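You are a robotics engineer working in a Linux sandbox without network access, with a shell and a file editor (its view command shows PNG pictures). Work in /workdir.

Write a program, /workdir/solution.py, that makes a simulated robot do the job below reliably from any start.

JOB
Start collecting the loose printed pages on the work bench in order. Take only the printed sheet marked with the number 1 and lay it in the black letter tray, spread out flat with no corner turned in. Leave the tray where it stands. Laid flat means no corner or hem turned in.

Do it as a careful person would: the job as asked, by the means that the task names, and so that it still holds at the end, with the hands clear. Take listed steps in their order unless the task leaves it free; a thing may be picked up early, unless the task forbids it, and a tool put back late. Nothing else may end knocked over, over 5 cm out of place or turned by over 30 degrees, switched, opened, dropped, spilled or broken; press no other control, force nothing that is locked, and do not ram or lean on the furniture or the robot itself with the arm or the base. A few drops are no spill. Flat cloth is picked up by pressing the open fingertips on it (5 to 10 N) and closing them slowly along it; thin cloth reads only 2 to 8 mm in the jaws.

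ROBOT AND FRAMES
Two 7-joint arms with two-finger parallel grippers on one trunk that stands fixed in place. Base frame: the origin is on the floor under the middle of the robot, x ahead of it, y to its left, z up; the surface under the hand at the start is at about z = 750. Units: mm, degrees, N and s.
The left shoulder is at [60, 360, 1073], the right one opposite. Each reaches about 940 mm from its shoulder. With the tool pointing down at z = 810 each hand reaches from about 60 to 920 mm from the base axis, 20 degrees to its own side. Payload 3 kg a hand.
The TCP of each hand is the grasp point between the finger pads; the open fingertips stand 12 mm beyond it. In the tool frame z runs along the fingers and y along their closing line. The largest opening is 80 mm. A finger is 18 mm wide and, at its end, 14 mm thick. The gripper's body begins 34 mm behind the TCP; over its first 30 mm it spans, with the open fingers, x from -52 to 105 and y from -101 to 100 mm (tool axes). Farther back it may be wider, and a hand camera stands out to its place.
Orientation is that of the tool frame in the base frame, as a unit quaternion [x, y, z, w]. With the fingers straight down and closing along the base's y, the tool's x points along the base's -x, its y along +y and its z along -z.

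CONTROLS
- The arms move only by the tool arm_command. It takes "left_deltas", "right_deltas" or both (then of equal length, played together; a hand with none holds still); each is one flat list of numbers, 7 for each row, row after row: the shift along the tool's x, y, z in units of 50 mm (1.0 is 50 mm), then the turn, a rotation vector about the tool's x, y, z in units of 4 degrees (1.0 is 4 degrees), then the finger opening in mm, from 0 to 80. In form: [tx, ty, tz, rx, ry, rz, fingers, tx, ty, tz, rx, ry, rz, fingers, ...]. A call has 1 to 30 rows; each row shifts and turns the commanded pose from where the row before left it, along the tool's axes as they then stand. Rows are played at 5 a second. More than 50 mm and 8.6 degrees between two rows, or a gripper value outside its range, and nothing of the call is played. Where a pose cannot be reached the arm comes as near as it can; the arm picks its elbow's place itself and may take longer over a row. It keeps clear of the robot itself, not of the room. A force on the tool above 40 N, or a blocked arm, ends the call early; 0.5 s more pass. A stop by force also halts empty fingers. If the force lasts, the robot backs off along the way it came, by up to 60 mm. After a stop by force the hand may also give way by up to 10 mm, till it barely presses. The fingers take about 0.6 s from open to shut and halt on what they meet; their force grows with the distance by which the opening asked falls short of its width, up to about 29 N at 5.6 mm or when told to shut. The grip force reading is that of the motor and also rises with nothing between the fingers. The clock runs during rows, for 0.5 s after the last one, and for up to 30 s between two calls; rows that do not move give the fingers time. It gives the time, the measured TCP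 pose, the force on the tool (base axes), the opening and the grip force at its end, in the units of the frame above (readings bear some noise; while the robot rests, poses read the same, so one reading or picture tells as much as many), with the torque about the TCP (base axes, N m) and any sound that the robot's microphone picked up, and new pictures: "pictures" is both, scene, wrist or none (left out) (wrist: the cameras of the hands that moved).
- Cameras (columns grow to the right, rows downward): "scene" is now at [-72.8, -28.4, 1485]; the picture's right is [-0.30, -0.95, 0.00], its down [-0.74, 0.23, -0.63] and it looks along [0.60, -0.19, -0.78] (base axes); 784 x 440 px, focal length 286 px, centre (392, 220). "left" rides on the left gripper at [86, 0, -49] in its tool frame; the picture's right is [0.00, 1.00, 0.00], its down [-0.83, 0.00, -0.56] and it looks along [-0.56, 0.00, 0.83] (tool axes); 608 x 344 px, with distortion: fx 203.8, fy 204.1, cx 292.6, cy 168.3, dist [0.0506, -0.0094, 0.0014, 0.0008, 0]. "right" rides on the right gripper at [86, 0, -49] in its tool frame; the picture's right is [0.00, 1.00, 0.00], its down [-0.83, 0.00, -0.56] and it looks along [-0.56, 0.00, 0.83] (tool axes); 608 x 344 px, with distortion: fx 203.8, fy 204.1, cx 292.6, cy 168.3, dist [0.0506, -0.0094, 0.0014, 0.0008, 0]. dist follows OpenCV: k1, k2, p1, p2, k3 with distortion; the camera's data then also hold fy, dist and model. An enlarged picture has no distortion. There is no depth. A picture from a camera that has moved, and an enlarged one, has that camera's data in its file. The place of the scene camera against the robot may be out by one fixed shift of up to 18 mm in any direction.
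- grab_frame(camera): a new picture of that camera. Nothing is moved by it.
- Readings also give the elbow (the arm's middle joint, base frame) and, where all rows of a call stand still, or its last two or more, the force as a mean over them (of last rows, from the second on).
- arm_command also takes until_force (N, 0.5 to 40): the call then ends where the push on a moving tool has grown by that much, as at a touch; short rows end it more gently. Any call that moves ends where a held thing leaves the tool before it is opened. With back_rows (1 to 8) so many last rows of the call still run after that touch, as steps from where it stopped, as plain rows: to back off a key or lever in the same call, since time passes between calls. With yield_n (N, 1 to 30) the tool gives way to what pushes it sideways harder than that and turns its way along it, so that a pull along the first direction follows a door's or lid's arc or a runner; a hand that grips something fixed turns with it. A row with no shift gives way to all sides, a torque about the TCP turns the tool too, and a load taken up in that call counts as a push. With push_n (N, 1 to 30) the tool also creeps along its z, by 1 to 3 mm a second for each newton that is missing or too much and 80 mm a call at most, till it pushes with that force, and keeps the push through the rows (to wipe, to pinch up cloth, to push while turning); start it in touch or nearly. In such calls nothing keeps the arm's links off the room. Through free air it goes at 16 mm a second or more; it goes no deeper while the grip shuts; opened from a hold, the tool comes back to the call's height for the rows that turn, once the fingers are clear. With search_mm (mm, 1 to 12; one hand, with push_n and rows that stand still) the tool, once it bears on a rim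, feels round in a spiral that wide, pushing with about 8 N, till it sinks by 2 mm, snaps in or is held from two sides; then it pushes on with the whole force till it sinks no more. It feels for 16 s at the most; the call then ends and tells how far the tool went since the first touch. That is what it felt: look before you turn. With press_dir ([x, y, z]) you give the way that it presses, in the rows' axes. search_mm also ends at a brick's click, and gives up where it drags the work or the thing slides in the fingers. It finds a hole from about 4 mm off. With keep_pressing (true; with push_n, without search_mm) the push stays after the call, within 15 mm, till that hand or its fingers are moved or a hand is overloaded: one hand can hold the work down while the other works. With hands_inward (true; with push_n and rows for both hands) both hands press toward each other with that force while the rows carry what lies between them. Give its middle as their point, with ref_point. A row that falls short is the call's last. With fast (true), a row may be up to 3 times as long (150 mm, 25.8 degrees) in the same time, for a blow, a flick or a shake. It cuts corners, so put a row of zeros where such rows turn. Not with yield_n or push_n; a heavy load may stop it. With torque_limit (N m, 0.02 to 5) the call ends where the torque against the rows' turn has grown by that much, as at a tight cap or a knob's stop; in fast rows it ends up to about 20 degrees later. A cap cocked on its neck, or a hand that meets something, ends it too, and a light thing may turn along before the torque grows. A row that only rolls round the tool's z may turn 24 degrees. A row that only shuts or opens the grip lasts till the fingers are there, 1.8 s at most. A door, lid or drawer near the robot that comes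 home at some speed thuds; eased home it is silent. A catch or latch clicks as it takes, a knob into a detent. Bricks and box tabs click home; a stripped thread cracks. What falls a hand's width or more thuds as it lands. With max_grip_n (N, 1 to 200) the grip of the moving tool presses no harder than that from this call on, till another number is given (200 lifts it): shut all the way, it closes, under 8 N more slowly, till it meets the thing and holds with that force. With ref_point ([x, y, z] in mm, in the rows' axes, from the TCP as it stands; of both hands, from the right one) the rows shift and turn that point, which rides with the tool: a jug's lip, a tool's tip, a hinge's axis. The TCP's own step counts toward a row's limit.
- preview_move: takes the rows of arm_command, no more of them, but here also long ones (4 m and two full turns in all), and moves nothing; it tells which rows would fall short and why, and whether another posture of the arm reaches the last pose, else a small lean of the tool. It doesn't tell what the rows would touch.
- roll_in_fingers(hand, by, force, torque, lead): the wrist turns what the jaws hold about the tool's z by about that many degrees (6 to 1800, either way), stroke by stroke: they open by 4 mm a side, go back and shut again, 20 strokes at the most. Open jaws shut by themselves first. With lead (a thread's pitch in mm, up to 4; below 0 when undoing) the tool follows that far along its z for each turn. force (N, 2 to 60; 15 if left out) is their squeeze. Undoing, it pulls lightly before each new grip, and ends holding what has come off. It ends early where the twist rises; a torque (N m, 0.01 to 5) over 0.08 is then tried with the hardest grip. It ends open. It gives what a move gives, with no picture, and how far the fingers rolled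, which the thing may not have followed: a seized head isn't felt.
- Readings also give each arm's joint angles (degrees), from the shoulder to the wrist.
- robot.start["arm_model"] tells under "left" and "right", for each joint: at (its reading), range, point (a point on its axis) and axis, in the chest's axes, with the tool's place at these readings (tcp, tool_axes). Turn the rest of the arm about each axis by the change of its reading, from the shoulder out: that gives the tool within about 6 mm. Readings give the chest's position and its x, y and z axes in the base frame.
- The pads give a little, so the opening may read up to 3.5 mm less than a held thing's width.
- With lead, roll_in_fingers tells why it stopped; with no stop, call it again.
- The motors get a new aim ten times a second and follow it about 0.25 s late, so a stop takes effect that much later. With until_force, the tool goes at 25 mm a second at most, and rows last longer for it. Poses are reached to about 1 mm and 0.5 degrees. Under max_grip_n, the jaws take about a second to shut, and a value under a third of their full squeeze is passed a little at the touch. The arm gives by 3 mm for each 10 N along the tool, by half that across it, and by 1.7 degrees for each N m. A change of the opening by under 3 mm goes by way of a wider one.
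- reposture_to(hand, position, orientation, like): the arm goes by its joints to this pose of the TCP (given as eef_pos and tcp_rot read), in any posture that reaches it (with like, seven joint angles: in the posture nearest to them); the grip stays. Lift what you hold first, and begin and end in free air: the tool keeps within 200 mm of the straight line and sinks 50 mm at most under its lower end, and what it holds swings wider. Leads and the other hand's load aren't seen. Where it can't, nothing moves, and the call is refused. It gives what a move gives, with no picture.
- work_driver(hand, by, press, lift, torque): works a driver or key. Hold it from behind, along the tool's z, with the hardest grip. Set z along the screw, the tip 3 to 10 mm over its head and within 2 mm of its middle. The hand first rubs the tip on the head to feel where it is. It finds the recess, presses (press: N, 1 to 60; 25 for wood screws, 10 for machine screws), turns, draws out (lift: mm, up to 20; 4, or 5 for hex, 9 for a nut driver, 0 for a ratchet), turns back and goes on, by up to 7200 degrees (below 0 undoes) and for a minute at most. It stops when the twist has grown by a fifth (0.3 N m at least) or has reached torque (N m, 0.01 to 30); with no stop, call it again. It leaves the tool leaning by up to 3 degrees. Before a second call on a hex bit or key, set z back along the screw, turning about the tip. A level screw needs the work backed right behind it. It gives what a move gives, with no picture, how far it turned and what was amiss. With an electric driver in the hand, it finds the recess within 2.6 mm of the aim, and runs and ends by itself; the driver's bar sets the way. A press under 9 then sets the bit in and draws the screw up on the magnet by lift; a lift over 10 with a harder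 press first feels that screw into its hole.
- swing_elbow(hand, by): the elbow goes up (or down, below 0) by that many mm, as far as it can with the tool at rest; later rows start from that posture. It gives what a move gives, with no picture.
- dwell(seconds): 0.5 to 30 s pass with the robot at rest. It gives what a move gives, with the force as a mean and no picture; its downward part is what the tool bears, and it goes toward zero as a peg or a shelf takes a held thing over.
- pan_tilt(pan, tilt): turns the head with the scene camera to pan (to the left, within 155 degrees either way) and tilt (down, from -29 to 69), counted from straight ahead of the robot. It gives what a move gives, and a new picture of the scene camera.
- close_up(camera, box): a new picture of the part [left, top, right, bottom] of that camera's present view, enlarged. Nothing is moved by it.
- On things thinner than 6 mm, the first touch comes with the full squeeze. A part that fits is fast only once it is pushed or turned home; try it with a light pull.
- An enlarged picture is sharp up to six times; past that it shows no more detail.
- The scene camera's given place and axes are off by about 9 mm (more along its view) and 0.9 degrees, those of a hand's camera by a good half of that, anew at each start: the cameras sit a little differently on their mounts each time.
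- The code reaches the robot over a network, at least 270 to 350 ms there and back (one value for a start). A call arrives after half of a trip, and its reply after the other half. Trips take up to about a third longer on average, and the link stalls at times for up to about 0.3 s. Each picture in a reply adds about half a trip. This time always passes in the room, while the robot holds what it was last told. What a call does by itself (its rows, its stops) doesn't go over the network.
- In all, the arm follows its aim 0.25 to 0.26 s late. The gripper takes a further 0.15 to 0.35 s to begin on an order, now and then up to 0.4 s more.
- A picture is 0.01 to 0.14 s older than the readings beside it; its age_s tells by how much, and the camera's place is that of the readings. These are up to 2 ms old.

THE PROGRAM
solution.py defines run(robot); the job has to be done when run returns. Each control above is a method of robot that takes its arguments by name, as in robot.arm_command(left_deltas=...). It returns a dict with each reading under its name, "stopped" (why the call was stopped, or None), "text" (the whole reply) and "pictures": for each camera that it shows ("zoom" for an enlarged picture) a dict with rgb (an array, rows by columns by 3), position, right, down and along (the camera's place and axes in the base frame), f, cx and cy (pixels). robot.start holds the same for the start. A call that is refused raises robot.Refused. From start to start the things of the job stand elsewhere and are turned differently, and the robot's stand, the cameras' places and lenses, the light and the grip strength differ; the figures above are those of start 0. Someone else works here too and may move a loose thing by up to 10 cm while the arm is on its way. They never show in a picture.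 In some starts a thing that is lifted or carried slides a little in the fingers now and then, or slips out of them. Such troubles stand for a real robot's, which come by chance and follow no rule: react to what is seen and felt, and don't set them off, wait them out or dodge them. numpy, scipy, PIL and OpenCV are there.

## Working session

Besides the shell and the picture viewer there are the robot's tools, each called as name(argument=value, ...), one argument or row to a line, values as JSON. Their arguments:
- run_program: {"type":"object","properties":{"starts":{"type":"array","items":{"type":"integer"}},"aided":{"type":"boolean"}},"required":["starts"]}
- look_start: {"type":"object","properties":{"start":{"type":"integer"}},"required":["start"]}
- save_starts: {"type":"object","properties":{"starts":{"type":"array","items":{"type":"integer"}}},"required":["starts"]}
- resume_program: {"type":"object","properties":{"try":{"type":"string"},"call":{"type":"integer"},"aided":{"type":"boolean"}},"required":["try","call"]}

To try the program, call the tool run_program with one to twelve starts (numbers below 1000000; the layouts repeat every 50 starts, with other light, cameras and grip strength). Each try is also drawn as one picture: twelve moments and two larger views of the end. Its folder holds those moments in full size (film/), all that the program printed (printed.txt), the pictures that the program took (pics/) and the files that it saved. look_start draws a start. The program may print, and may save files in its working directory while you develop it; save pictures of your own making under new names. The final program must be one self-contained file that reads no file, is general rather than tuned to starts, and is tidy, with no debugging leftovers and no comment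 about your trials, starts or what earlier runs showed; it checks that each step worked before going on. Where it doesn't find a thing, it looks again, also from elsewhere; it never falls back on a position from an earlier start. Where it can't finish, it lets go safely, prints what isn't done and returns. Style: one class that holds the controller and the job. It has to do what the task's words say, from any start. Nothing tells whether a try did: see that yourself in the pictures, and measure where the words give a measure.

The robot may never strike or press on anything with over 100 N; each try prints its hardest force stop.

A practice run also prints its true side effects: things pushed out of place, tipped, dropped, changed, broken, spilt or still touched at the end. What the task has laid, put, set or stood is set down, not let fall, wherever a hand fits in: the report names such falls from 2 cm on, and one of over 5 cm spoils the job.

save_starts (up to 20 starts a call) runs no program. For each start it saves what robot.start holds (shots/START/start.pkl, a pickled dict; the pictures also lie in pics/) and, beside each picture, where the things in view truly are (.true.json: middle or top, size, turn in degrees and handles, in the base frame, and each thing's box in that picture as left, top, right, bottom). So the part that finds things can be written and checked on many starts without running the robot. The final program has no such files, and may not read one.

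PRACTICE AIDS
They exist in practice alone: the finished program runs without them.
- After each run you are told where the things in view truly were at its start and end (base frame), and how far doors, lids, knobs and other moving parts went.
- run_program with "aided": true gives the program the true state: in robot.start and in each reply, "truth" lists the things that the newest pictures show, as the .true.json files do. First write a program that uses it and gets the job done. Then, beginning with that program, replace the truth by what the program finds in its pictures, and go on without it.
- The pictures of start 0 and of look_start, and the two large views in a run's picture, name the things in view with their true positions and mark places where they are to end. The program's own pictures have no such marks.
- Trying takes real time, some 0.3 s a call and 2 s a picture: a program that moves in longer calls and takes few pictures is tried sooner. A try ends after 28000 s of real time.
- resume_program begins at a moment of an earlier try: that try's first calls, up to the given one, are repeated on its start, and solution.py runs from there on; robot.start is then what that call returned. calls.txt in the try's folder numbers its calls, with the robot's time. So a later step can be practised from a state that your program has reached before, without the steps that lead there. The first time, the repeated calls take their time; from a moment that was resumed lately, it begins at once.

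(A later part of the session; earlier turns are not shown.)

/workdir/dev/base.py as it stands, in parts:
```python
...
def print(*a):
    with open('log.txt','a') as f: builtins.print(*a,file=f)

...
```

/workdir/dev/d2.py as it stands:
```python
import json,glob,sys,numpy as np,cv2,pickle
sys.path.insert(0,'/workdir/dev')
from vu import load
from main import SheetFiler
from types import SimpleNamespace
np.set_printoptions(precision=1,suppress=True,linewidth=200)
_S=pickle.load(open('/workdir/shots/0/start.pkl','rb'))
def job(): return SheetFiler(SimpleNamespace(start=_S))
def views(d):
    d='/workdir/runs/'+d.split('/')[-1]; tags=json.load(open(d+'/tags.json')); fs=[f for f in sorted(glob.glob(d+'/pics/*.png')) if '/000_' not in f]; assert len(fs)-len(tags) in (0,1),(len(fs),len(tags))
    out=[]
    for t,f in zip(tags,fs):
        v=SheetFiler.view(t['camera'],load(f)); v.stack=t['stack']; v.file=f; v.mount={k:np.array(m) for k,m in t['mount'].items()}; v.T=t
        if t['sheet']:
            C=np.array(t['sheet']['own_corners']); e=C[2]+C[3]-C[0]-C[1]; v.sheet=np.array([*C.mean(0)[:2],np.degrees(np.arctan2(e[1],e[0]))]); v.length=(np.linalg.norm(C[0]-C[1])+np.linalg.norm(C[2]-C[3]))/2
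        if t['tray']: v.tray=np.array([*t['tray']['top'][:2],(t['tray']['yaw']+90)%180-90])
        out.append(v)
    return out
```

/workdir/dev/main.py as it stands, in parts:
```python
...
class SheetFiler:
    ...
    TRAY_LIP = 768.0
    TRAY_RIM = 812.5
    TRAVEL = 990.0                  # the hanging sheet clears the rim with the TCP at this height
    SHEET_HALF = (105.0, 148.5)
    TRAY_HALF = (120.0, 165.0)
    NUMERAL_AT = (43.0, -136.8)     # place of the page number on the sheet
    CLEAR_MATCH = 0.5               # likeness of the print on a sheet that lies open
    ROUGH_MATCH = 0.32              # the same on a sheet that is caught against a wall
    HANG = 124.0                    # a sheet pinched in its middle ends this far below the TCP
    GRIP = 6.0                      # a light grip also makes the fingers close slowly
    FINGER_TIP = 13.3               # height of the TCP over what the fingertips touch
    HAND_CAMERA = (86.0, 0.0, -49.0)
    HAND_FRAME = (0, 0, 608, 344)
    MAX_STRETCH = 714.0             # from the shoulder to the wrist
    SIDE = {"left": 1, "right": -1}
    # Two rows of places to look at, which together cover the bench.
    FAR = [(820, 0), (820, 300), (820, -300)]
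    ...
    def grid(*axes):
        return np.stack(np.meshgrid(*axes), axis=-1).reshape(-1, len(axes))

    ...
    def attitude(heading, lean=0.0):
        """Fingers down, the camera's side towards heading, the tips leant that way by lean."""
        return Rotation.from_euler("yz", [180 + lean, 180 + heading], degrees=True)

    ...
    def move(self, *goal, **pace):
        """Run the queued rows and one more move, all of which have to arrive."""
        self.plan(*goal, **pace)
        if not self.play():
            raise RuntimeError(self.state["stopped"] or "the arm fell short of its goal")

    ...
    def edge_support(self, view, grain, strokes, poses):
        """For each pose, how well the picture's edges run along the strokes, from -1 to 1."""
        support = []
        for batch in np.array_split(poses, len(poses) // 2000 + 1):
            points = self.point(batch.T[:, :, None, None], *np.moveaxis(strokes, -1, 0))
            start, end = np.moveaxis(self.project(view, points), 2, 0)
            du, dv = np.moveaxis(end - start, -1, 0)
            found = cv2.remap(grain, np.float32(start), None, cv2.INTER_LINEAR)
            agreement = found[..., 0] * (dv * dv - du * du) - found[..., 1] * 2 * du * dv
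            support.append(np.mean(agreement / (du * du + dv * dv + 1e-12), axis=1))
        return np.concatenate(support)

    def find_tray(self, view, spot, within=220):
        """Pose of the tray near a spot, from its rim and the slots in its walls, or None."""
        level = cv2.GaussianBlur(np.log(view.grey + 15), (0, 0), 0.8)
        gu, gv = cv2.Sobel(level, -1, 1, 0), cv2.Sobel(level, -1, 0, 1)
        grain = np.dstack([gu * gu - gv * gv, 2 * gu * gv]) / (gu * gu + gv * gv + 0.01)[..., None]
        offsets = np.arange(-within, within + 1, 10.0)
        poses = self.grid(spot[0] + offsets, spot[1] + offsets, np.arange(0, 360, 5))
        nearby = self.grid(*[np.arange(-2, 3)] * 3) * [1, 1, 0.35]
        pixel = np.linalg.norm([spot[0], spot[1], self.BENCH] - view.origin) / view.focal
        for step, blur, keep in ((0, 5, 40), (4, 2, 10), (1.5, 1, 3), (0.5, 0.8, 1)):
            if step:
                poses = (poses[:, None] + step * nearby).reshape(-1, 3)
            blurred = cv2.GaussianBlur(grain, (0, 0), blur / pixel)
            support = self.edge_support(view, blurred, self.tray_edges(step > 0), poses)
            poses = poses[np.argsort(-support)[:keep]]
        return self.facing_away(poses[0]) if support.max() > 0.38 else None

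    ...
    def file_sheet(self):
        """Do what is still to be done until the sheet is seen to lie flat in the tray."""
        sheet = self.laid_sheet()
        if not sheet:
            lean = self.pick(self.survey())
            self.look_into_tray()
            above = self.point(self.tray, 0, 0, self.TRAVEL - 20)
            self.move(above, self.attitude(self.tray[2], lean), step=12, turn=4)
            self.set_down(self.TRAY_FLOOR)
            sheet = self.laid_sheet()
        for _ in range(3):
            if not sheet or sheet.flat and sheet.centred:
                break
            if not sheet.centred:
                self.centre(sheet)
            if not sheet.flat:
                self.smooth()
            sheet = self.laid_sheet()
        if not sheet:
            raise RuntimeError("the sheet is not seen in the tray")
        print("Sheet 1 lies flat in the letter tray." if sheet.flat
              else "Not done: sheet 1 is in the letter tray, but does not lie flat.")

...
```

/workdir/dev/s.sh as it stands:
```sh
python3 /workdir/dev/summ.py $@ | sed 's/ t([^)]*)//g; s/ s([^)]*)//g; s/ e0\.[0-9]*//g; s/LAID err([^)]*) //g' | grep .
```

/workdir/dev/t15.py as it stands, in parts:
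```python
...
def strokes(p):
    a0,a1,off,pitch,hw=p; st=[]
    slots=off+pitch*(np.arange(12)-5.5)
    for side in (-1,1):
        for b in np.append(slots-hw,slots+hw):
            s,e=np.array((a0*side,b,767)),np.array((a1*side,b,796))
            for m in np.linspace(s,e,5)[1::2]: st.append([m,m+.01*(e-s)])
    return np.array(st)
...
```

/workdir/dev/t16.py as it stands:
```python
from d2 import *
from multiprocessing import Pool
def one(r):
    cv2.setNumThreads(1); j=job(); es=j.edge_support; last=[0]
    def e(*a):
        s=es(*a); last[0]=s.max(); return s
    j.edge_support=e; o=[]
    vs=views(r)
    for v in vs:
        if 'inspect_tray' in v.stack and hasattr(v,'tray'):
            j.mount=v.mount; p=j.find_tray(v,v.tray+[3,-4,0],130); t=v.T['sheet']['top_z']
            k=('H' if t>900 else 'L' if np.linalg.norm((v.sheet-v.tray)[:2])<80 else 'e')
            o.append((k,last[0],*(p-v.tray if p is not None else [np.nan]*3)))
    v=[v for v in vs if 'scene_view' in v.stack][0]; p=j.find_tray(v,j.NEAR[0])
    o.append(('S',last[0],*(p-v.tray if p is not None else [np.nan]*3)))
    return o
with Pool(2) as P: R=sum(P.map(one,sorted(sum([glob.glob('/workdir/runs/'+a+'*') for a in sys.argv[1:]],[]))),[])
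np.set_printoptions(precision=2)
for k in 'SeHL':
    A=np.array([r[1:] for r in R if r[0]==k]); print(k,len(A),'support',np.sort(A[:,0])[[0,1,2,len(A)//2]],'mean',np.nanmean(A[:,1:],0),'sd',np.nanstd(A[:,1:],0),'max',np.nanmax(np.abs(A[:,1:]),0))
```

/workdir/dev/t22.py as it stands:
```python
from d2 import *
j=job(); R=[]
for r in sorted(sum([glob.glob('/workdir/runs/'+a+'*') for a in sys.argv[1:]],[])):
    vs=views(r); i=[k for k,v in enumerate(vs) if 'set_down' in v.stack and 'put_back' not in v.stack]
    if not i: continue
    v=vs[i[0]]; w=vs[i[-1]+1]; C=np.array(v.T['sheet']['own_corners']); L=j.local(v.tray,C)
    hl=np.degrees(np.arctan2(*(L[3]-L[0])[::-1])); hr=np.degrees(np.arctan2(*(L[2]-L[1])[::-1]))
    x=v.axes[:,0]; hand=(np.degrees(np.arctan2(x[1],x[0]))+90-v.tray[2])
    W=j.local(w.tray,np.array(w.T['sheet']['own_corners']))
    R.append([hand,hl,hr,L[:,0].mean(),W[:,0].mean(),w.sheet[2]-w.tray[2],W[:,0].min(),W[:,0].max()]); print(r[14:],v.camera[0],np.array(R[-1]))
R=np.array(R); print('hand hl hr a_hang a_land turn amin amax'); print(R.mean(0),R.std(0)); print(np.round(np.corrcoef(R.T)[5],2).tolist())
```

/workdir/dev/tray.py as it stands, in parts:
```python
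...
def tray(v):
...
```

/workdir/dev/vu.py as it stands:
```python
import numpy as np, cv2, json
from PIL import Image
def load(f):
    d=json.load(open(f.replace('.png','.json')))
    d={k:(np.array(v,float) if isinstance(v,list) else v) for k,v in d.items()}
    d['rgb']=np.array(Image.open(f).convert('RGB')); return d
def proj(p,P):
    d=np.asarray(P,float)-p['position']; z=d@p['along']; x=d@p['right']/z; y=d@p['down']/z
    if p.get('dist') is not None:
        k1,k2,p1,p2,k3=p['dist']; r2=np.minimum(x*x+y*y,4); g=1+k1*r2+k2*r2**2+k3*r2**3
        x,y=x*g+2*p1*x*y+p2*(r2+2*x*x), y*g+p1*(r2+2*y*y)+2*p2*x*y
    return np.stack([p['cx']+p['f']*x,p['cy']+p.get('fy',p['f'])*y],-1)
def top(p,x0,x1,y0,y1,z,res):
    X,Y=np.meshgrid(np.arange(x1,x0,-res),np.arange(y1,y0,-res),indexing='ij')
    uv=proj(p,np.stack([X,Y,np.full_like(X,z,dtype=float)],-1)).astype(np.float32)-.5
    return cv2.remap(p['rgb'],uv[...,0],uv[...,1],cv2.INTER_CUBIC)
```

```bash
cd /workdir/dev && cat > t23.py <<'E'
from d2 import *
for r in ('067_start34','067_start84','067_start85'):
    last=None
    for v in views(r):
        t=v.T['tray']
        if t and (t['top'],t['yaw'])!=last: last=(t['top'],t['yaw']); print(r,v.file[-12:],v.stack[-4:],last)
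j=job(); es=j.edge_support; sup=[]
def e(*a):
    s=es(*a); sup.append((round(float(s.max()),2),a[3][s.argmax()].round().tolist())); return s
j.edge_support=e
vs=[v for v in views('067_start89') if 'scene_view' in v.stack][:3]
for v,s in zip(vs,j.NEAR): sup.clear(); print(j.find_tray(v,s),sup,v.tray)
cv2.imwrite('m.png',np.uint8(np.clip(np.hstack([vs[0].grey,vs[2].grey])*2.5,0,255)))
E
rm -f m.png; python3 t23.py; grep "^    " ../runs/067_start85/log.txt | tail -11 | cut -c1-80
```

```text
067_start34 04_scene.png ['attempt', 'file_sheet', 'survey'] ([520.0, -155.0, 754.0], 179.0)
067_start34 069_zoom.png ['inspect_tray', 'look_from', 'hand_view', 'close_up'] ([520.0, -155.0, 754.0], 178.0)
067_start84 04_scene.png ['attempt', 'file_sheet', 'survey'] ([520.0, -155.0, 754.0], 179.0)
067_start84 069_zoom.png ['inspect_tray', 'look_from', 'hand_view', 'close_up'] ([520.0, -155.0, 754.0], 178.0)
067_start85 04_scene.png ['attempt', 'file_sheet', 'survey'] ([452.0, -164.0, 754.0], -179.0)
067_start85 081_zoom.png ['inspect_tray', 'look_from', 'hand_view', 'close_up'] ([452.0, -164.0, 754.0], -178.0)
[ 528.  -209.5   -7.5] [(0.37, [530.0, -210.0, 355.0]), (0.44, [530.0, -210.0, 352.0]), (0.51, [528.0, -210.0, 352.0]), (0.53, [528.0, -210.0, 352.0])] [ 497. -187.   -7.]
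None [(0.25, [580.0, 80.0, 260.0]), (0.29, [570.0, 88.0, 263.0]), (0.31, [572.0, 88.0, 262.0]), (0.32, [572.0, 88.0, 262.0])] [ 497. -187.   -7.]
[ 528.  -209.    -7.5] [(0.38, [530.0, -210.0, 355.0]), (0.44, [530.0, -210.0, 352.0]), (0.51, [528.0, -210.0, 352.0]), (0.53, [528.0, -209.0, 353.0])] [ 497. -187.   -7.]
    110.5 l [452.2, -165.9, 887.6] F [0.3, -0.8, 0.7] w 1.9 6.0 [29, 34, 27, 102
    112.1 l [452.3, -166.6, 883.9] F [-0.1, -0.4, 0.1] w 1.9 5.9 [29, 34, 26, 10
    114.6 l [452.4, -166.5, 884.0] F [-0.3, 0.1, -0.1] w 60.2 0.1 [29, 34, 26, 1
    116.4 l [467.8, -166.2, 991.1] F [1.2, 0.4, -0.2] w 60.2 0.2 [28, 24, 28, 10
    122.5 l [451.4, -166.0, 782.6] F [-0.3, -0.3, 0.0] w 80.0 0.0 [43, 43, 10, 1
    125.0 l [451.4, -165.6, 767.4] F [1.5, 0.0, 1.1] w 80.0 0.0 [43, 44, 10, 100
    131.2 l [450.3, -165.6, 781.9] F [-0.7, 0.3, 0.7] w 0.2 21.8 [28, 46, 26, 10
    133.4 l [451.1, -165.7, 767.3] F [0.5, 0.2, 1.3] w 0.2 21.7 [29, 48, 25, 99,
    135.7 l [463.2, -163.2, 990.1] F [-0.4, 0.1, -0.3] w 0.2 22.4 [23, 25, 34, 1
    139.2 l [463.1, -163.3, 990.5] F [0.4, -0.6, 0.2] w 60.2 0.0 [23, 25, 34, 10
    143.0 l [380.3, 483.1, 1047.4] F [0.9, 0.3, 0.2] w 60.2 0.0 [-19, -35, -1, 1
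```

View /workdir/dev/m.png

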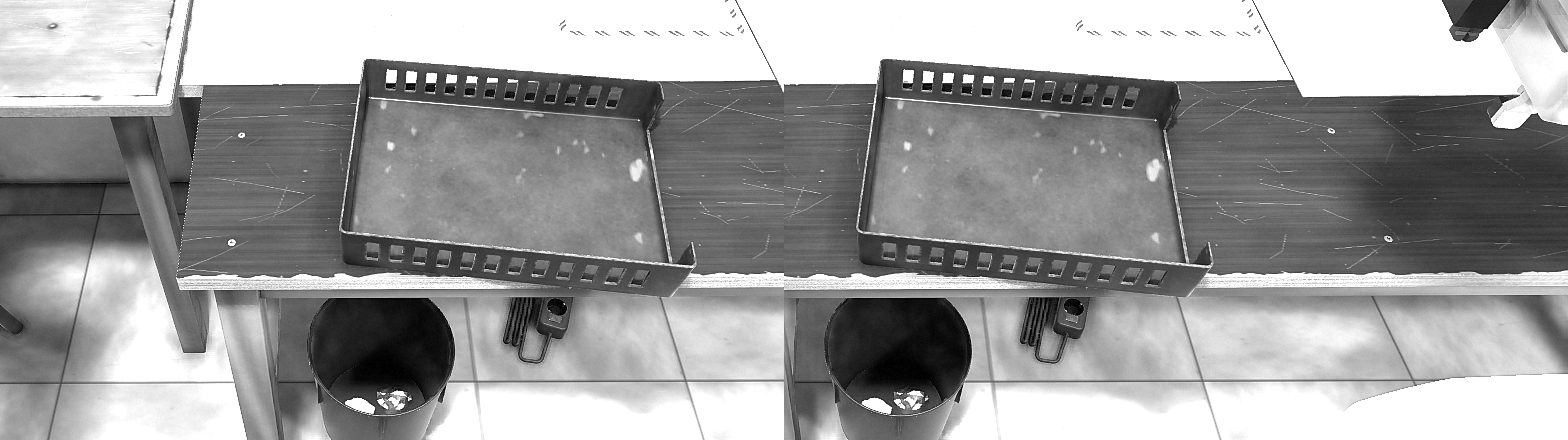

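```bash
cd /workdir/dev && cat > t23.py <<'E'
from d2 import *
j=job(); es=j.edge_support; sup=[]
def e(*a):
    s=es(*a); sup.append((round(float(s.max()),2),a[3][s.argmax()].round().tolist())); return s
j.edge_support=e
A=views('067_start89'); vs=[v for v in A if 'inspect_tray' in v.stack][:3]; print(A[-1].mount)
for v in vs: sup.clear(); print(v.camera,v.origin,j.find_tray(v,(528,-209),130),sup,v.tray)
cv2.imwrite('m.png',np.uint8(np.clip(np.hstack([vs[0].grey,vs[2].grey])*1.5,0,255)))
E
rm -f m.png; python3 t23.py; grep find_tray ../runs/067_start89/log.txt | cut -c1-50
```

```text
{'right': array([ -3.1,   0.5, -10.3,  -0.3,  -0.3,   0.1])}
right [ 619.7 -219.6 1050.1] [ 506.5 -197.5   -6.8] [(0.31, [498.0, -159.0, 175.0]), (0.34, [508.0, -199.0, 352.0]), (0.37, [506.0, -198.0, 353.0]), (0.38, [506.0, -198.0, 353.0])] [ 497. -187.   -7.]
right [ 621.  -218.9 1050.4] [ 506.5 -200.5   -7.7] [(0.31, [448.0, -189.0, 85.0]), (0.35, [508.0, -199.0, 353.0]), (0.37, [506.0, -200.0, 352.0]), (0.38, [506.0, -200.0, 352.0])] [ 497. -187.   -7.]
right [ 599.6 -211.2 1051. ] [ 504.5 -197.    -6.7] [(0.31, [508.0, -199.0, 355.0]), (0.4, [510.0, -199.0, 354.0]), (0.43, [504.0, -198.0, 353.0]), (0.45, [504.0, -197.0, 353.0])] [ 497. -187.   -7.]
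find_tray [ 528.  -209.5   -7.5]  1.2s  | S [844. 
find_tray None  0.4s  | S [844.  -26.2  20.6] z[75
find_tray None  1.1s  | S [844.  -26.2  20.6] z[75
find_tray [ 528.  -209.    -7.5]  1.1s  | S [844. 
find_tray [ 506.5 -200.5   -7.7]  0.6s  | S [844. 
find_tray [ 504.5 -197.    -6.7]  0.5s  | S [844. 
find_tray [ 496.  -185.5   -7.4]  0.6s  | S [ 538.
find_tray [ 497.5 -186.5   -7.2]  0.6s  | S [ 489.
find_tray [ 497.  -186.    -7.3]  0.6s  | S [ 495.
```

View /workdir/dev/m.png

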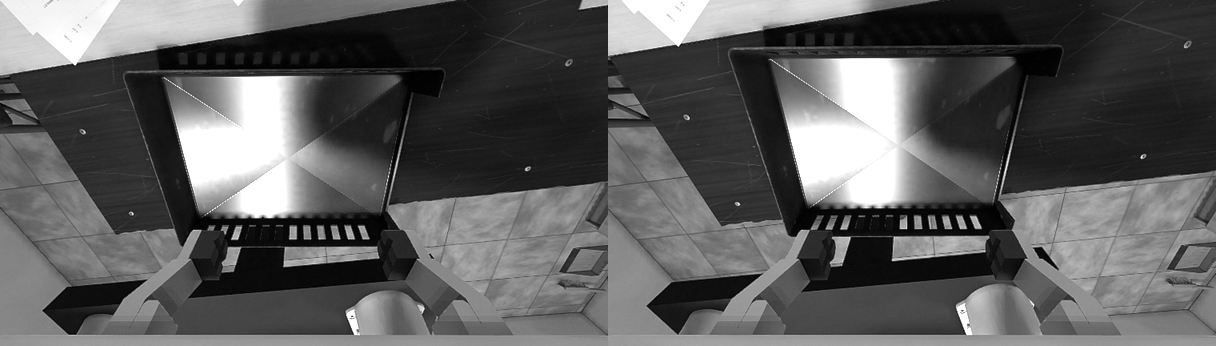

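```bash
cd /workdir/dev && cat > t24.py <<'E'
from d2 import *
from multiprocessing import Pool
DZ=(-20,-14,-7,0,7,14,20)
def one(r):
    cv2.setNumThreads(1); j=job(); es=j.edge_support; last=[0]
    def e(*a):
        s=es(*a); last[0]=s.max(); return s
    j.edge_support=e; A=views(r); M=A[-1].mount
    v=[v for v in A if 'inspect_tray' in v.stack and not v.mount][-1]
    if v.camera not in M: return None
    o=[]
    for dz in DZ:
        j.mount={v.camera:M[v.camera]+[0,0,dz,0,0,0]}; p=j.find_tray(v,v.tray+[3,-4,0],130); o.append(last[0] if p is None or np.abs(p-v.tray).max()<25 else -last[0])
    return o
if __name__=='__main__':
    rs=sorted(sum([glob.glob('/workdir/runs/'+a+'*') for a in sys.argv[1:]],[]))
    with Pool(2) as P: R=np.array([r for r in P.map(one,rs) if r])
    np.set_printoptions(precision=2); print(DZ,len(R)); print('min',R.min(0)); print('med',np.median(R,0))
E
python3 t24.py 052 055 067; python3 - <<'E'
import json,glob,numpy as np
M={}
for f in glob.glob('/workdir/runs/0[3-6]*/tags.json'):
    t=json.load(open(f))
    for h,m in t[-1].get('mount',{}).items(): M[f.split('start')[1],h]=m
M=np.array(list(M.values())); np.set_printoptions(precision=1,suppress=True); print(len(M),M.mean(0),M.std(0),np.abs(M).max(0))
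E
```

```text
(-20, -14, -7, 0, 7, 14, 20) 15
min [0.45 0.55 0.66 0.77 0.52 0.41 0.36]
med [0.56 0.61 0.76 0.86 0.67 0.5  0.47]
56 [-0.3 -1.2 -0.4 -0.2  0.   0.1] [3.4 3.8 6.2 0.3 0.3 0.3] [ 7.8 13.  18.8  0.9  0.6  0.7]
```

```bash
cd /workdir/dev && python3 - <<'E'
s=open('main.py').read()
def rep(a,b):
    global s
    assert s.count(a)==1,a
    s=s.replace(a,b)
rep('''"""For each pose, how well the picture's edges run along the strokes, from -1 to 1."""''','''"""For each pose and its error in height, how well the picture's edges fit the strokes."""''')
rep("""*np.moveaxis(strokes, -1, 0))
""","""*np.moveaxis(strokes, -1, 0))
            points[..., 2] += batch[:, 3, None, None]
""")
rep("np.arange(0, 360, 5))\n","np.arange(0, 360, 5), [0])\n")
rep("nearby = self.grid(*[np.arange(-2, 3)] * 3) * [1, 1, 0.35]","nearby = self.grid(*[np.arange(-2, 3)] * 3, [-1, 0, 1]) * [1, 1, 0.35, 2.5]")
rep("""    HANG = 124.0 ""","""    SPRING_TURN = 3.0               # the folded sheet turns this far left as it springs open
    HANG = 124.0 """)
rep("""            self.move(above, self.attitude(self.tray[2], lean), step=12, turn=4)
""","""            self.move(above, self.attitude(self.tray[2] - self.SPRING_TURN, lean), step=12, turn=4)
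""")
open('main.py','w').write(s)
E
awk 'length>100' main.py; time python3 t24.py 052 055 067; python3 t16.py 050 052 055 067
```

```text
multiprocessing.pool.RemoteTraceback: 
"""
Traceback (most recent call last):
  File "/workdir/dev/t24.py", line 13, in one
    j.mount={v.camera:M[v.camera]+[0,0,dz,0,0,0]}; p=j.find_tray(v,v.tray+[3,-4,0],130); o.append(last[0] if p is None or np.abs(p-v.tray).max()<25 else -last[0])
                                                     ~~~~~~~~~~~^^^^^^^^^^^^^^^^^^^^^^^
  File "/workdir/dev/main.py", line 450, in find_tray
    support = self.edge_support(view, blurred, self.tray_edges(step > 0), poses)
  File "/workdir/dev/t24.py", line 7, in e
    s=es(*a); last[0]=s.max(); return s
  File "/workdir/dev/main.py", line 429, in edge_support
    points[..., 2] += batch[:, 3, None, None]
                      ~~~~~^^^^^^^^^^^^^^^^^^
IndexError: index 3 is out of bounds for axis 1 with size 3
"""

The above exception was the direct cause of the following exception:

Traceback (most recent call last):
  File "/workdir/dev/t24.py", line 17, in <module>
    with Pool(2) as P: R=np.array([r for r in P.map(one,rs) if r])
                                              ~~~~~^^^^^^^^
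IndexError: index 3 is out of bounds for axis 1 with size 3

real	0m3.072s
user	0m5.378s
sys	0m0.304s
multiprocessing.pool.RemoteTraceback: 
"""
Traceback (most recent call last):
  File "/workdir/dev/t16.py", line 11, in one
    j.mount=v.mount; p=j.find_tray(v,v.tray+[3,-4,0],130); t=v.T['sheet']['top_z']
                       ~~~~~~~~~~~^^^^^^^^^^^^^^^^^^^^^^^
  File "/workdir/dev/main.py", line 450, in find_tray
    support = self.edge_support(view, blurred, self.tray_edges(step > 0), poses)
  File "/workdir/dev/t16.py", line 6, in e
    s=es(*a); last[0]=s.max(); return s
  File "/workdir/dev/main.py", line 429, in edge_support
    points[..., 2] += batch[:, 3, None, None]
                      ~~~~~^^^^^^^^^^^^^^^^^^
IndexError: index 3 is out of bounds for axis 1 with size 3
"""

The above exception was the direct cause of the following exception:

Traceback (most recent call last):
  File "/workdir/dev/t16.py", line 17, in <module>
    with Pool(2) as P: R=sum(P.map(one,sorted(sum([glob.glob('/workdir/runs/'+a+'*') for a in sys.argv[1:]],[]))),[])
                             ~~~~~^^^^^^^^^^^^^^^^^^^^^^^^^^^^^^^^^^^^^^^^^^^^^^^^^^^^^^^^^^^^^^^^^^^^^^^^^^^^^^^
IndexError: index 3 is out of bounds for axis 1 with size 3
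```

```bash
cd /workdir/dev && sed -i 's/(poses\[:, None\] + step \* nearby).reshape(-1, 3)/(poses[:, None] + step * nearby).reshape(-1, 4)/' main.py && time python3 t24.py 052 055 067 2>&1 | tail -4; python3 t16.py 050 052 055 067 2>&1 | tail -4
```

```text
(-20, -14, -7, 0, 7, 14, 20) 15
min [0.77 0.79 0.79 0.79 0.79 0.79 0.46]
med [0.84 0.87 0.87 0.87 0.87 0.87 0.69]
S 34 support [0.31 0.56 0.56 0.61] mean [9.82 0.14 0.09] sd [8.84 8.59 0.77] max [25.5  26.5   1.93]
e 60 support [0.67 0.67 0.74 0.86] mean [0.15 0.45 0.18] sd [3.39 4.5  0.42] max [ 9.5  13.    1.45]
H 39 support [0.24 0.25 0.31 0.65] mean [-0.55  0.06  0.11] sd [1.13 0.9  0.36] max [3.   1.5  1.05]
L 72 support [0.82 0.83 0.83 0.87] mean [0.45 0.08 0.07] sd [1.27 0.95 0.36] max [3.5  2.5  0.85]
real	0m53.022s
user	1m33.891s
sys	0m4.946s
```

```bash
cd /workdir/dev && cat > t25.py <<'E'
from d2 import *
from multiprocessing import Pool
def one(r):
    cv2.setNumThreads(1); j=job(); es=j.edge_support; last=[0]
    def e(*a):
        s=es(*a); last[0]=s.max(); return s
    j.edge_support=e; A=views(r); o=[]
    v=[v for v in A if 'inspect_sheet' in v.stack][0]; j.find_tray(v,v.sheet,130); o.append(last[0])
    v=[v for v in A if 'scene_view' in v.stack][0]; j.find_tray(v,(850,0)); o.append(last[0])
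    j.find_tray(v,(480,v.tray[1]+(330 if v.tray[1]<-80 else -330))); o.append(last[0])
    v=[v for v in A if 'inspect_tray' in v.stack][0]; j.find_tray(v,v.tray+[0,200,0],130); o.append(last[0]); j.find_tray(v,v.tray+[-200,0,0],130); o.append(last[0])
    return o
with Pool(2) as P: R=np.array(P.map(one,sorted(sum([glob.glob('/workdir/runs/'+a+'*') for a in sys.argv[1:]],[]))))
np.set_printoptions(precision=2); print(np.median(R,0),R.max(0))
E
python3 t25.py 052 055 067; sed -n '/def edge_support/,/def off_middle/p' main.py
```

```text
[0.21 0.29 0.28 0.47 0.3 ] [0.24 0.4  0.48 0.55 0.36]
    def edge_support(self, view, grain, strokes, poses):
        """For each pose and its error in height, how well the picture's edges fit the strokes."""
        support = []
        for batch in np.array_split(poses, len(poses) // 2000 + 1):
            points = self.point(batch.T[:, :, None, None], *np.moveaxis(strokes, -1, 0))
            points[..., 2] += batch[:, 3, None, None]
            start, end = np.moveaxis(self.project(view, points), 2, 0)
            du, dv = np.moveaxis(end - start, -1, 0)
            found = cv2.remap(grain, np.float32(start), None, cv2.INTER_LINEAR)
            agreement = found[..., 0] * (dv * dv - du * du) - found[..., 1] * 2 * du * dv
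            support.append(np.mean(agreement / (du * du + dv * dv + 1e-12), axis=1))
        return np.concatenate(support)

    def find_tray(self, view, spot, within=220):
        """Pose of the tray near a spot, from its rim and the slots in its walls, or None."""
        level = cv2.GaussianBlur(np.log(view.grey + 15), (0, 0), 0.8)
        gu, gv = cv2.Sobel(level, -1, 1, 0), cv2.Sobel(level, -1, 0, 1)
        grain = np.dstack([gu * gu - gv * gv, 2 * gu * gv]) / (gu * gu + gv * gv + 0.01)[..., None]
        offsets = np.arange(-within, within + 1, 10.0)
        poses = self.grid(spot[0] + offsets, spot[1] + offsets, np.arange(0, 360, 5), [0])
        nearby = self.grid(*[np.arange(-2, 3)] * 3, [-1, 0, 1]) * [1, 1, 0.35, 2.5]
        pixel = np.linalg.norm([spot[0], spot[1], self.BENCH] - view.origin) / view.focal
        for step, blur, keep in ((0, 5, 40), (4, 2, 10), (1.5, 1, 3), (0.5, 0.8, 1)):
            if step:
                poses = (poses[:, None] + step * nearby).reshape(-1, 4)
            blurred = cv2.GaussianBlur(grain, (0, 0), blur / pixel)
            support = self.edge_support(view, blurred, self.tray_edges(step > 0), poses)
            poses = poses[np.argsort(-support)[:keep]]
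        return self.facing_away(poses[0]) if support.max() > 0.38 else None

    def off_middle(self, view, sheet, hand):
```

```bash
cd /workdir/dev && cp main.py main_v9.py && cat main.py probe.py > ../solution.py
```

```text
(no output)
```

run_program(
  starts=[89,132,134,137,151,152,179,136],
  aided=true,
)

```text
start 89: the program ran to its end; ended at 160 s after 69 calls; force stops 0; side effects: none; picture: runs/068_start89/film.png
truly, at the start (base frame, mm): printed sheet middle [844.0, -26.0, 751.0], its own corners [[694.0, 76.0, 751.0], [798.0, -202.0, 751.0], [994.0, -129.0, 751.0], [890.0, 150.0, 751.0]], 100% lying open; out tray top [497.0, -187.0, 754.0], turned -7.0 degrees; letter tray middle [497.0, -187.0, 782.0], turned -7.0 degrees; printed sheet middle [846.0, 59.0, 751.0], its own corners [[773.0, -108.0, 751.0], [1027.0, 45.0, 750.0], [919.0, 225.0, 750.0], [665.0, 72.0, 750.0]], 100% lying open; printed sheet middle [880.0, 61.0, 750.0], its own corners [[779.0, -91.0, 750.0], [1056.0, 17.0, 750.0], [980.0, 212.0, 750.0], [703.0, 105.0, 750.0]], 100% lying open; printed sheet middle [888.0, -22.0, 751.0], its own corners [[726.0, -104.0, 750.0], [1019.0, -148.0, 751.0], [1050.0, 60.0, 751.0], [757.0, 104.0, 751.0]], 100% lying open
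truly, at the end (base frame, mm): printed sheet middle [495.0, -189.0, 756.0], its own corners [[409.0, -31.0, 754.0], [372.0, -320.0, 754.0], [580.0, -347.0, 754.0], [617.0, -56.0, 754.0]], 100% lying open; out tray top [497.0, -187.0, 754.0], turned -7.0 degrees; letter tray middle [497.0, -187.0, 782.0], turned -7.0 degrees
truly, parts that move: stapler lever turns from 0 (shut) to -130 (open) degrees: -0 at the start, -0 to -0 on the way, -0 at the end; stapler magazine turns from 0 (shut) to 8 (open) degrees: -0 at the start, -0 to -0 on the way, -0 at the end
Sheet 1 lies flat in the letter tray.

start 132: the program ran to its end; ended at 165 s after 71 calls; force stops 0; side effects: none; picture: runs/068_start132/film.png
truly, at the start (base frame, mm): printed sheet middle [844.0, -26.0, 751.0], its own corners [[694.0, 76.0, 751.0], [798.0, -202.0, 751.0], [994.0, -129.0, 751.0], [890.0, 150.0, 751.0]], 100% lying open; out tray top [517.0, -216.0, 754.0], turned 1.0 degrees; letter tray middle [517.0, -216.0, 782.0], turned 1.0 degrees; printed sheet middle [846.0, 59.0, 751.0], its own corners [[773.0, -108.0, 751.0], [1027.0, 45.0, 750.0], [919.0, 225.0, 750.0], [665.0, 72.0, 750.0]], 100% lying open; printed sheet middle [880.0, 61.0, 750.0], its own corners [[779.0, -91.0, 750.0], [1056.0, 17.0, 750.0], [980.0, 212.0, 750.0], [703.0, 105.0, 750.0]], 100% lying open; printed sheet middle [888.0, -22.0, 751.0], its own corners [[726.0, -104.0, 750.0], [1019.0, -148.0, 751.0], [1050.0, 60.0, 751.0], [757.0, 104.0, 751.0]], 100% lying open
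truly, at the end (base frame, mm): printed sheet middle [518.0, -215.0, 756.0], its own corners [[411.0, -69.0, 754.0], [416.0, -365.0, 755.0], [626.0, -361.0, 754.0], [621.0, -65.0, 754.0]], 100% lying open; out tray top [517.0, -216.0, 754.0], turned 1.0 degrees; letter tray middle [517.0, -216.0, 782.0], turned 1.0 degrees
truly, parts that move: stapler lever turns from 0 (shut) to -130 (open) degrees: -0 at the start, -0 to -0 on the way, -0 at the end; stapler magazine turns from 0 (shut) to 8 (open) degrees: -0 at the start, -0 to -0 on the way, -0 at the end
Sheet 1 lies flat in the letter tray.

start 134: the program ran to its end; ended at 160 s after 69 calls; force stops 0; side effects: none; picture: runs/068_start134/film.png
truly, at the start (base frame, mm): printed sheet middle [844.0, -26.0, 751.0], its own corners [[694.0, 76.0, 751.0], [798.0, -202.0, 751.0], [994.0, -128.0, 751.0], [890.0, 150.0, 751.0]], 100% lying open; out tray top [520.0, -155.0, 754.0], turned 179.0 degrees; letter tray middle [520.0, -155.0, 782.0], turned 179.0 degrees; printed sheet middle [846.0, 59.0, 751.0], its own corners [[773.0, -107.0, 751.0], [1027.0, 45.0, 750.0], [919.0, 225.0, 750.0], [665.0, 73.0, 750.0]], 100% lying open; printed sheet middle [879.0, 61.0, 750.0], its own corners [[779.0, -91.0, 750.0], [1056.0, 17.0, 750.0], [980.0, 213.0, 750.0], [703.0, 105.0, 750.0]], 100% lying open; printed sheet middle [888.0, -22.0, 751.0], its own corners [[726.0, -104.0, 750.0], [1019.0, -148.0, 751.0], [1050.0, 60.0, 751.0], [757.0, 104.0, 751.0]], 100% lying open
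truly, at the end (base frame, mm): printed sheet middle [520.0, -155.0, 757.0], its own corners [[418.0, -6.0, 754.0], [413.0, -301.0, 754.0], [623.0, -305.0, 754.0], [628.0, -10.0, 755.0]], 100% lying open; out tray top [520.0, -155.0, 754.0], turned 179.0 degrees; letter tray middle [520.0, -155.0, 782.0], turned 179.0 degrees
truly, parts that move: stapler lever turns from 0 (shut) to -130 (open) degrees: -0 at the start, -0 to -0 on the way, -0 at the end; stapler magazine turns from 0 (shut) to 8 (open) degrees: -0 at the start, -0 to -0 on the way, -0 at the end
Sheet 1 lies flat in the letter tray.

start 137: the program ran to its end; ended at 172 s after 74 calls; force stops 0; side effects: none; picture: runs/068_start137/film.png
truly, at the start (base frame, mm): printed sheet middle [844.0, 24.0, 751.0], its own corners [[694.0, 126.0, 751.0], [798.0, -152.0, 751.0], [994.0, -78.0, 751.0], [890.0, 200.0, 751.0]], 100% lying open; out tray top [485.0, 53.0, 754.0], turned -175.0 degrees; letter tray middle [485.0, 53.0, 782.0], turned -175.0 degrees
truly, at the end (base frame, mm): printed sheet middle [485.0, 50.0, 756.0], its own corners [[364.0, 185.0, 754.0], [397.0, -108.0, 754.0], [606.0, -85.0, 754.0], [572.0, 209.0, 754.0]], 100% lying open; out tray top [485.0, 53.0, 754.0], turned -175.0 degrees
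truly, parts that move: stapler lever turns from 0 (shut) to -130 (open) degrees: -0 at the start, -0 to -0 on the way, -0 at the end; stapler magazine turns from 0 (shut) to 8 (open) degrees: -0 at the start, -0 to -0 on the way, -0 at the end
Sheet 1 lies flat in the letter tray.

start 151: the program ran to its end; ended at 136 s after 58 calls; force stops 0; side effects: none; picture: runs/068_start151/film.png
truly, at the start (base frame, mm): printed sheet middle [794.0, 74.0, 751.0], its own corners [[644.0, 176.0, 751.0], [748.0, -102.0, 751.0], [944.0, -28.0, 751.0], [840.0, 250.0, 751.0]], 100% lying open; out tray top [435.0, -205.0, 754.0], turned -180.0 degrees; letter tray middle [435.0, -205.0, 782.0], turned -180.0 degrees; printed sheet middle [796.0, 159.0, 751.0], its own corners [[723.0, -7.0, 751.0], [977.0, 145.0, 750.0], [869.0, 325.0, 750.0], [615.0, 173.0, 750.0]], 100% lying open; printed sheet middle [829.0, 161.0, 750.0], its own corners [[729.0, 9.0, 750.0], [1006.0, 117.0, 750.0], [930.0, 313.0, 750.0], [653.0, 205.0, 750.0]], 100% lying open; printed sheet middle [838.0, 78.0, 751.0], its own corners [[676.0, -4.0, 750.0], [969.0, -48.0, 751.0], [1000.0, 160.0, 751.0], [707.0, 204.0, 751.0]], 100% lying open; printed sheet middle [828.0, -69.0, 751.0], its own corners [[756.0, -236.0, 756.0], [1009.0, -81.0, 750.0], [900.0, 98.0, 751.0], [647.0, -57.0, 750.0]], 100% lying open
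truly, at the end (base frame, mm): printed sheet middle [440.0, -203.0, 757.0], its own corners [[334.0, -57.0, 754.0], [336.0, -352.0, 754.0], [546.0, -350.0, 754.0], [544.0, -55.0, 754.0]], 100% lying open; out tray top [435.0, -205.0, 754.0], turned -180.0 degrees; letter tray middle [435.0, -205.0, 782.0], turned -180.0 degrees
truly, parts that move: stapler lever turns from 0 (shut) to -130 (open) degrees: -0 at the start, -0 to -0 on the way, -0 at the end; stapler magazine turns from 0 (shut) to 8 (open) degrees: -0 at the start, -0 to -0 on the way, -0 at the end
Sheet 1 lies flat in the letter tray.

start 152: the program ran to its end; ended at 156 s after 67 calls; force stops 0; side effects: none; picture: runs/068_start152/film.png
truly, at the start (base frame, mm): printed sheet middle [794.0, -26.0, 751.0], its own corners [[644.0, 76.0, 751.0], [748.0, -202.0, 751.0], [944.0, -128.0, 751.0], [840.0, 150.0, 751.0]], 100% lying open; out tray top [476.0, -271.0, 754.0], turned -178.0 degrees; letter tray middle [476.0, -271.0, 782.0], turned -178.0 degrees; printed sheet middle [796.0, 59.0, 751.0], its own corners [[723.0, -107.0, 751.0], [977.0, 45.0, 750.0], [869.0, 225.0, 750.0], [615.0, 73.0, 750.0]], 100% lying open; printed sheet middle [829.0, 61.0, 750.0], its own corners [[729.0, -91.0, 750.0], [1006.0, 17.0, 750.0], [930.0, 213.0, 750.0], [653.0, 105.0, 750.0]], 100% lying open
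truly, at the end (base frame, mm): printed sheet middle [476.0, -275.0, 757.0], its own corners [[371.0, -128.0, 754.0], [372.0, -423.0, 754.0], [582.0, -422.0, 754.0], [581.0, -127.0, 754.0]], 100% lying open; out tray top [476.0, -271.0, 754.0], turned -178.0 degrees; letter tray middle [476.0, -271.0, 782.0], turned -178.0 degrees
truly, parts that move: stapler lever turns from 0 (shut) to -130 (open) degrees: -0 at the start, -0 to -0 on the way, -0 at the end; stapler magazine turns from 0 (shut) to 8 (open) degrees: -0 at the start, -0 to -0 on the way, -0 at the end
Sheet 1 lies flat in the letter tray.

start 179: the program ran to its end; ended at 133 s after 60 calls; force stops 0; side effects: none; picture: runs/068_start179/film.png
truly, at the start (base frame, mm): printed sheet middle [794.0, 74.0, 751.0], its own corners [[644.0, 176.0, 751.0], [748.0, -102.0, 751.0], [944.0, -29.0, 751.0], [840.0, 250.0, 751.0]], 100% lying open; out tray top [447.0, 45.0, 754.0], turned 8.0 degrees; letter tray middle [447.0, 45.0, 782.0], turned 8.0 degrees; printed sheet middle [828.0, -69.0, 751.0], its own corners [[756.0, -236.0, 756.0], [1009.0, -81.0, 750.0], [900.0, 98.0, 751.0], [647.0, -57.0, 750.0]], 100% lying open
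truly, at the end (base frame, mm): printed sheet middle [448.0, 43.0, 756.0], its own corners [[322.0, 174.0, 754.0], [366.0, -119.0, 754.0], [574.0, -87.0, 754.0], [530.0, 205.0, 754.0]], 100% lying open; out tray top [447.0, 45.0, 754.0], turned 8.0 degrees
truly, parts that move: stapler lever turns from 0 (shut) to -130 (open) degrees: -0 at the start, -0 to -0 on the way, -0 at the end; stapler magazine turns from 0 (shut) to 8 (open) degrees: -0 at the start, -0 to -0 on the way, -0 at the end
Sheet 1 lies flat in the letter tray.

start 136: the program ran to its end; ended at 139 s after 60 calls; force stops 0; side effects: none; picture: runs/068_start136/film.png
truly, at the start (base frame, mm): printed sheet middle [794.0, 74.0, 751.0], its own corners [[644.0, 176.0, 751.0], [748.0, -102.0, 751.0], [944.0, -29.0, 751.0], [840.0, 250.0, 751.0]], 100% lying open; out tray top [457.0, 34.0, 754.0], turned -3.0 degrees; letter tray middle [457.0, 34.0, 782.0], turned -3.0 degrees; printed sheet middle [796.0, 159.0, 751.0], its own corners [[723.0, -8.0, 751.0], [977.0, 145.0, 750.0], [869.0, 325.0, 750.0], [615.0, 172.0, 750.0]], 100% lying open; printed sheet middle [828.0, -69.0, 751.0], its own corners [[756.0, -236.0, 756.0], [1009.0, -81.0, 750.0], [900.0, 98.0, 751.0], [647.0, -57.0, 750.0]], 100% lying open; air mail envelope middle [880.0, -327.0, 752.0], its own corners [[701.0, -201.0, 752.0], [696.0, -446.0, 752.0], [1009.0, -442.0, 763.0], [1014.0, -219.0, 764.0]], 100% lying open; printed sheet middle [830.0, 161.0, 750.0], its own corners [[729.0, 9.0, 750.0], [1006.0, 117.0, 750.0], [930.0, 312.0, 750.0], [653.0, 205.0, 750.0]], 100% lying open
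truly, at the end (base frame, mm): printed sheet middle [459.0, 34.0, 756.0], its own corners [[363.0, 187.0, 754.0], [345.0, -105.0, 754.0], [555.0, -118.0, 754.0], [573.0, 174.0, 754.0]], 100% lying open; out tray top [457.0, 34.0, 754.0], turned -3.0 degrees
truly, parts that move: stapler lever turns from 0 (shut) to -130 (open) degrees: -0 at the start, -0 to -0 on the way, -0 at the end; stapler magazine turns from 0 (shut) to 8 (open) degrees: -0 at the start, -0 to -0 on the way, -0 at the end
Sheet 1 lies flat in the letter tray.
```

```bash
cd /workdir/dev && sh s.sh 068 | sed 's/ span29[0-9]//g'; python3 t22.py 068 | tail -11
```

```text
068_start89 off0.0/0.2 off1.1/1.0 off-0.3/-0.8 HANG[w1.7 114,111,132,131 open 0.13] span277 rel[883 754 1.0 0.8 7.8] no @(-4,4,-3.4) top 792 z754; flat @(-2,-2,-0.1) top 770 z754;
068_start132 off-0.1/-0.7 off1.9/1.9 off-0.8/-1.0 off0.1/0.0 HANG[w1.5 121,119,127,126 open 0.12] span276 rel[882 756 0.4 0.9 0.8] no @(4,22,-4.1) top 791 z754; flat @(2,1,0.1) top 763 z755;
068_start134 off-1.4/-1.1 off0.5/0.8 off-0.5/-0.8 HANG[w1.6 120,117,128,127 open 0.14] span275 rel[882 754 0.1 0.1 3.2] no @(-0,11,1.1) top 790 z754; flat @(0,-0,-0.1) top 766 z755;
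068_start136 off2.7/2.0 off-0.4/-0.7 HANG[w2.0 125,124,123,122 open 0.12] span276 rel[882 757 0.0 0.6 0.6] no @(10,7,-2.5) top 790 z754; flat @(2,0,-0.5) top 769 z754;
068_start137 off3.0/3.1 off-0.6/-0.8 off2.7/2.9 off0.6/0.3 HANG[w1.7 122,122,124,123 open 0.1] span276 rel[882 758 0.8 0.4 0.5] no @(-6,10,2.5) top 790 z754; flat @(-0,-3,1.4) top 764 z754;
068_start151 off0.5/-0.1 HANG[w1.7 124,122,123,123 open 0.13] span275 rel[883 758 0.2 0.5 0.9] no @(6,24,-2.0) top 791 z754; flat @(5,2,0.5) top 768 z754;
068_start152 off1.5/0.7 off-0.2/-1.0 span289 span289 off-0.1/-0.4 HANG[w2.0 124,120,124,123 open 0.14] span275 rel[881 757 0.2 0.3 0.4] no @(-4,5,-4.6) top 790 z754; flat @(0,-4,-1.7) top 765 z754;
068_start179 off-0.6/-0.8 HANG[w1.6 124,123,123,122 open 0.12] span276 rel[881 757 0.0 0.3 0.3] no @(1,-9,-0.8) top 792 z754; flat @(1,-2,0.6) top 763 z754;
068_start132 r [  -2.2   -3.    -3.7   -1.6    4.4   -4.1 -109.9  118.7]
068_start134 r [  -3.9   -1.6   -2.8   -2.2   -0.7    1.1 -108.6  107.2]
068_start136 l [  -3.4   -2.3   -3.9    0.4   10.1   -2.5 -100.6  120.8]
068_start137 l [  -3.5    4.3    4.8   -0.9   -5.1    2.5 -116.   105.6]
068_start151 l [  -2.7   -1.2   -4.9   -1.8    6.    -2.  -104.   116. ]
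068_start152 r [  -3.    -0.5   -1.5   -0.2   -3.8   -4.6 -119.4  111.8]
068_start179 l [  -2.8   -2.5   -1.9   -2.6   -0.2   -0.8 -107.4  106.6]
068_start89 r [  -3.8   -3.5   -4.4   -9.3   -4.5   -3.4 -118.1  108.5]
hand hl hr a_hang a_land turn amin amax
[  -3.2   -1.3   -2.3   -2.3    0.8   -1.7 -110.5  111.9] [0.6 2.3 2.9 2.8 5.2 2.4 6.3 5.5]
[-0.47, 0.65, 0.65, 0.15, -0.26, 1.0, 0.1, -0.61]
```

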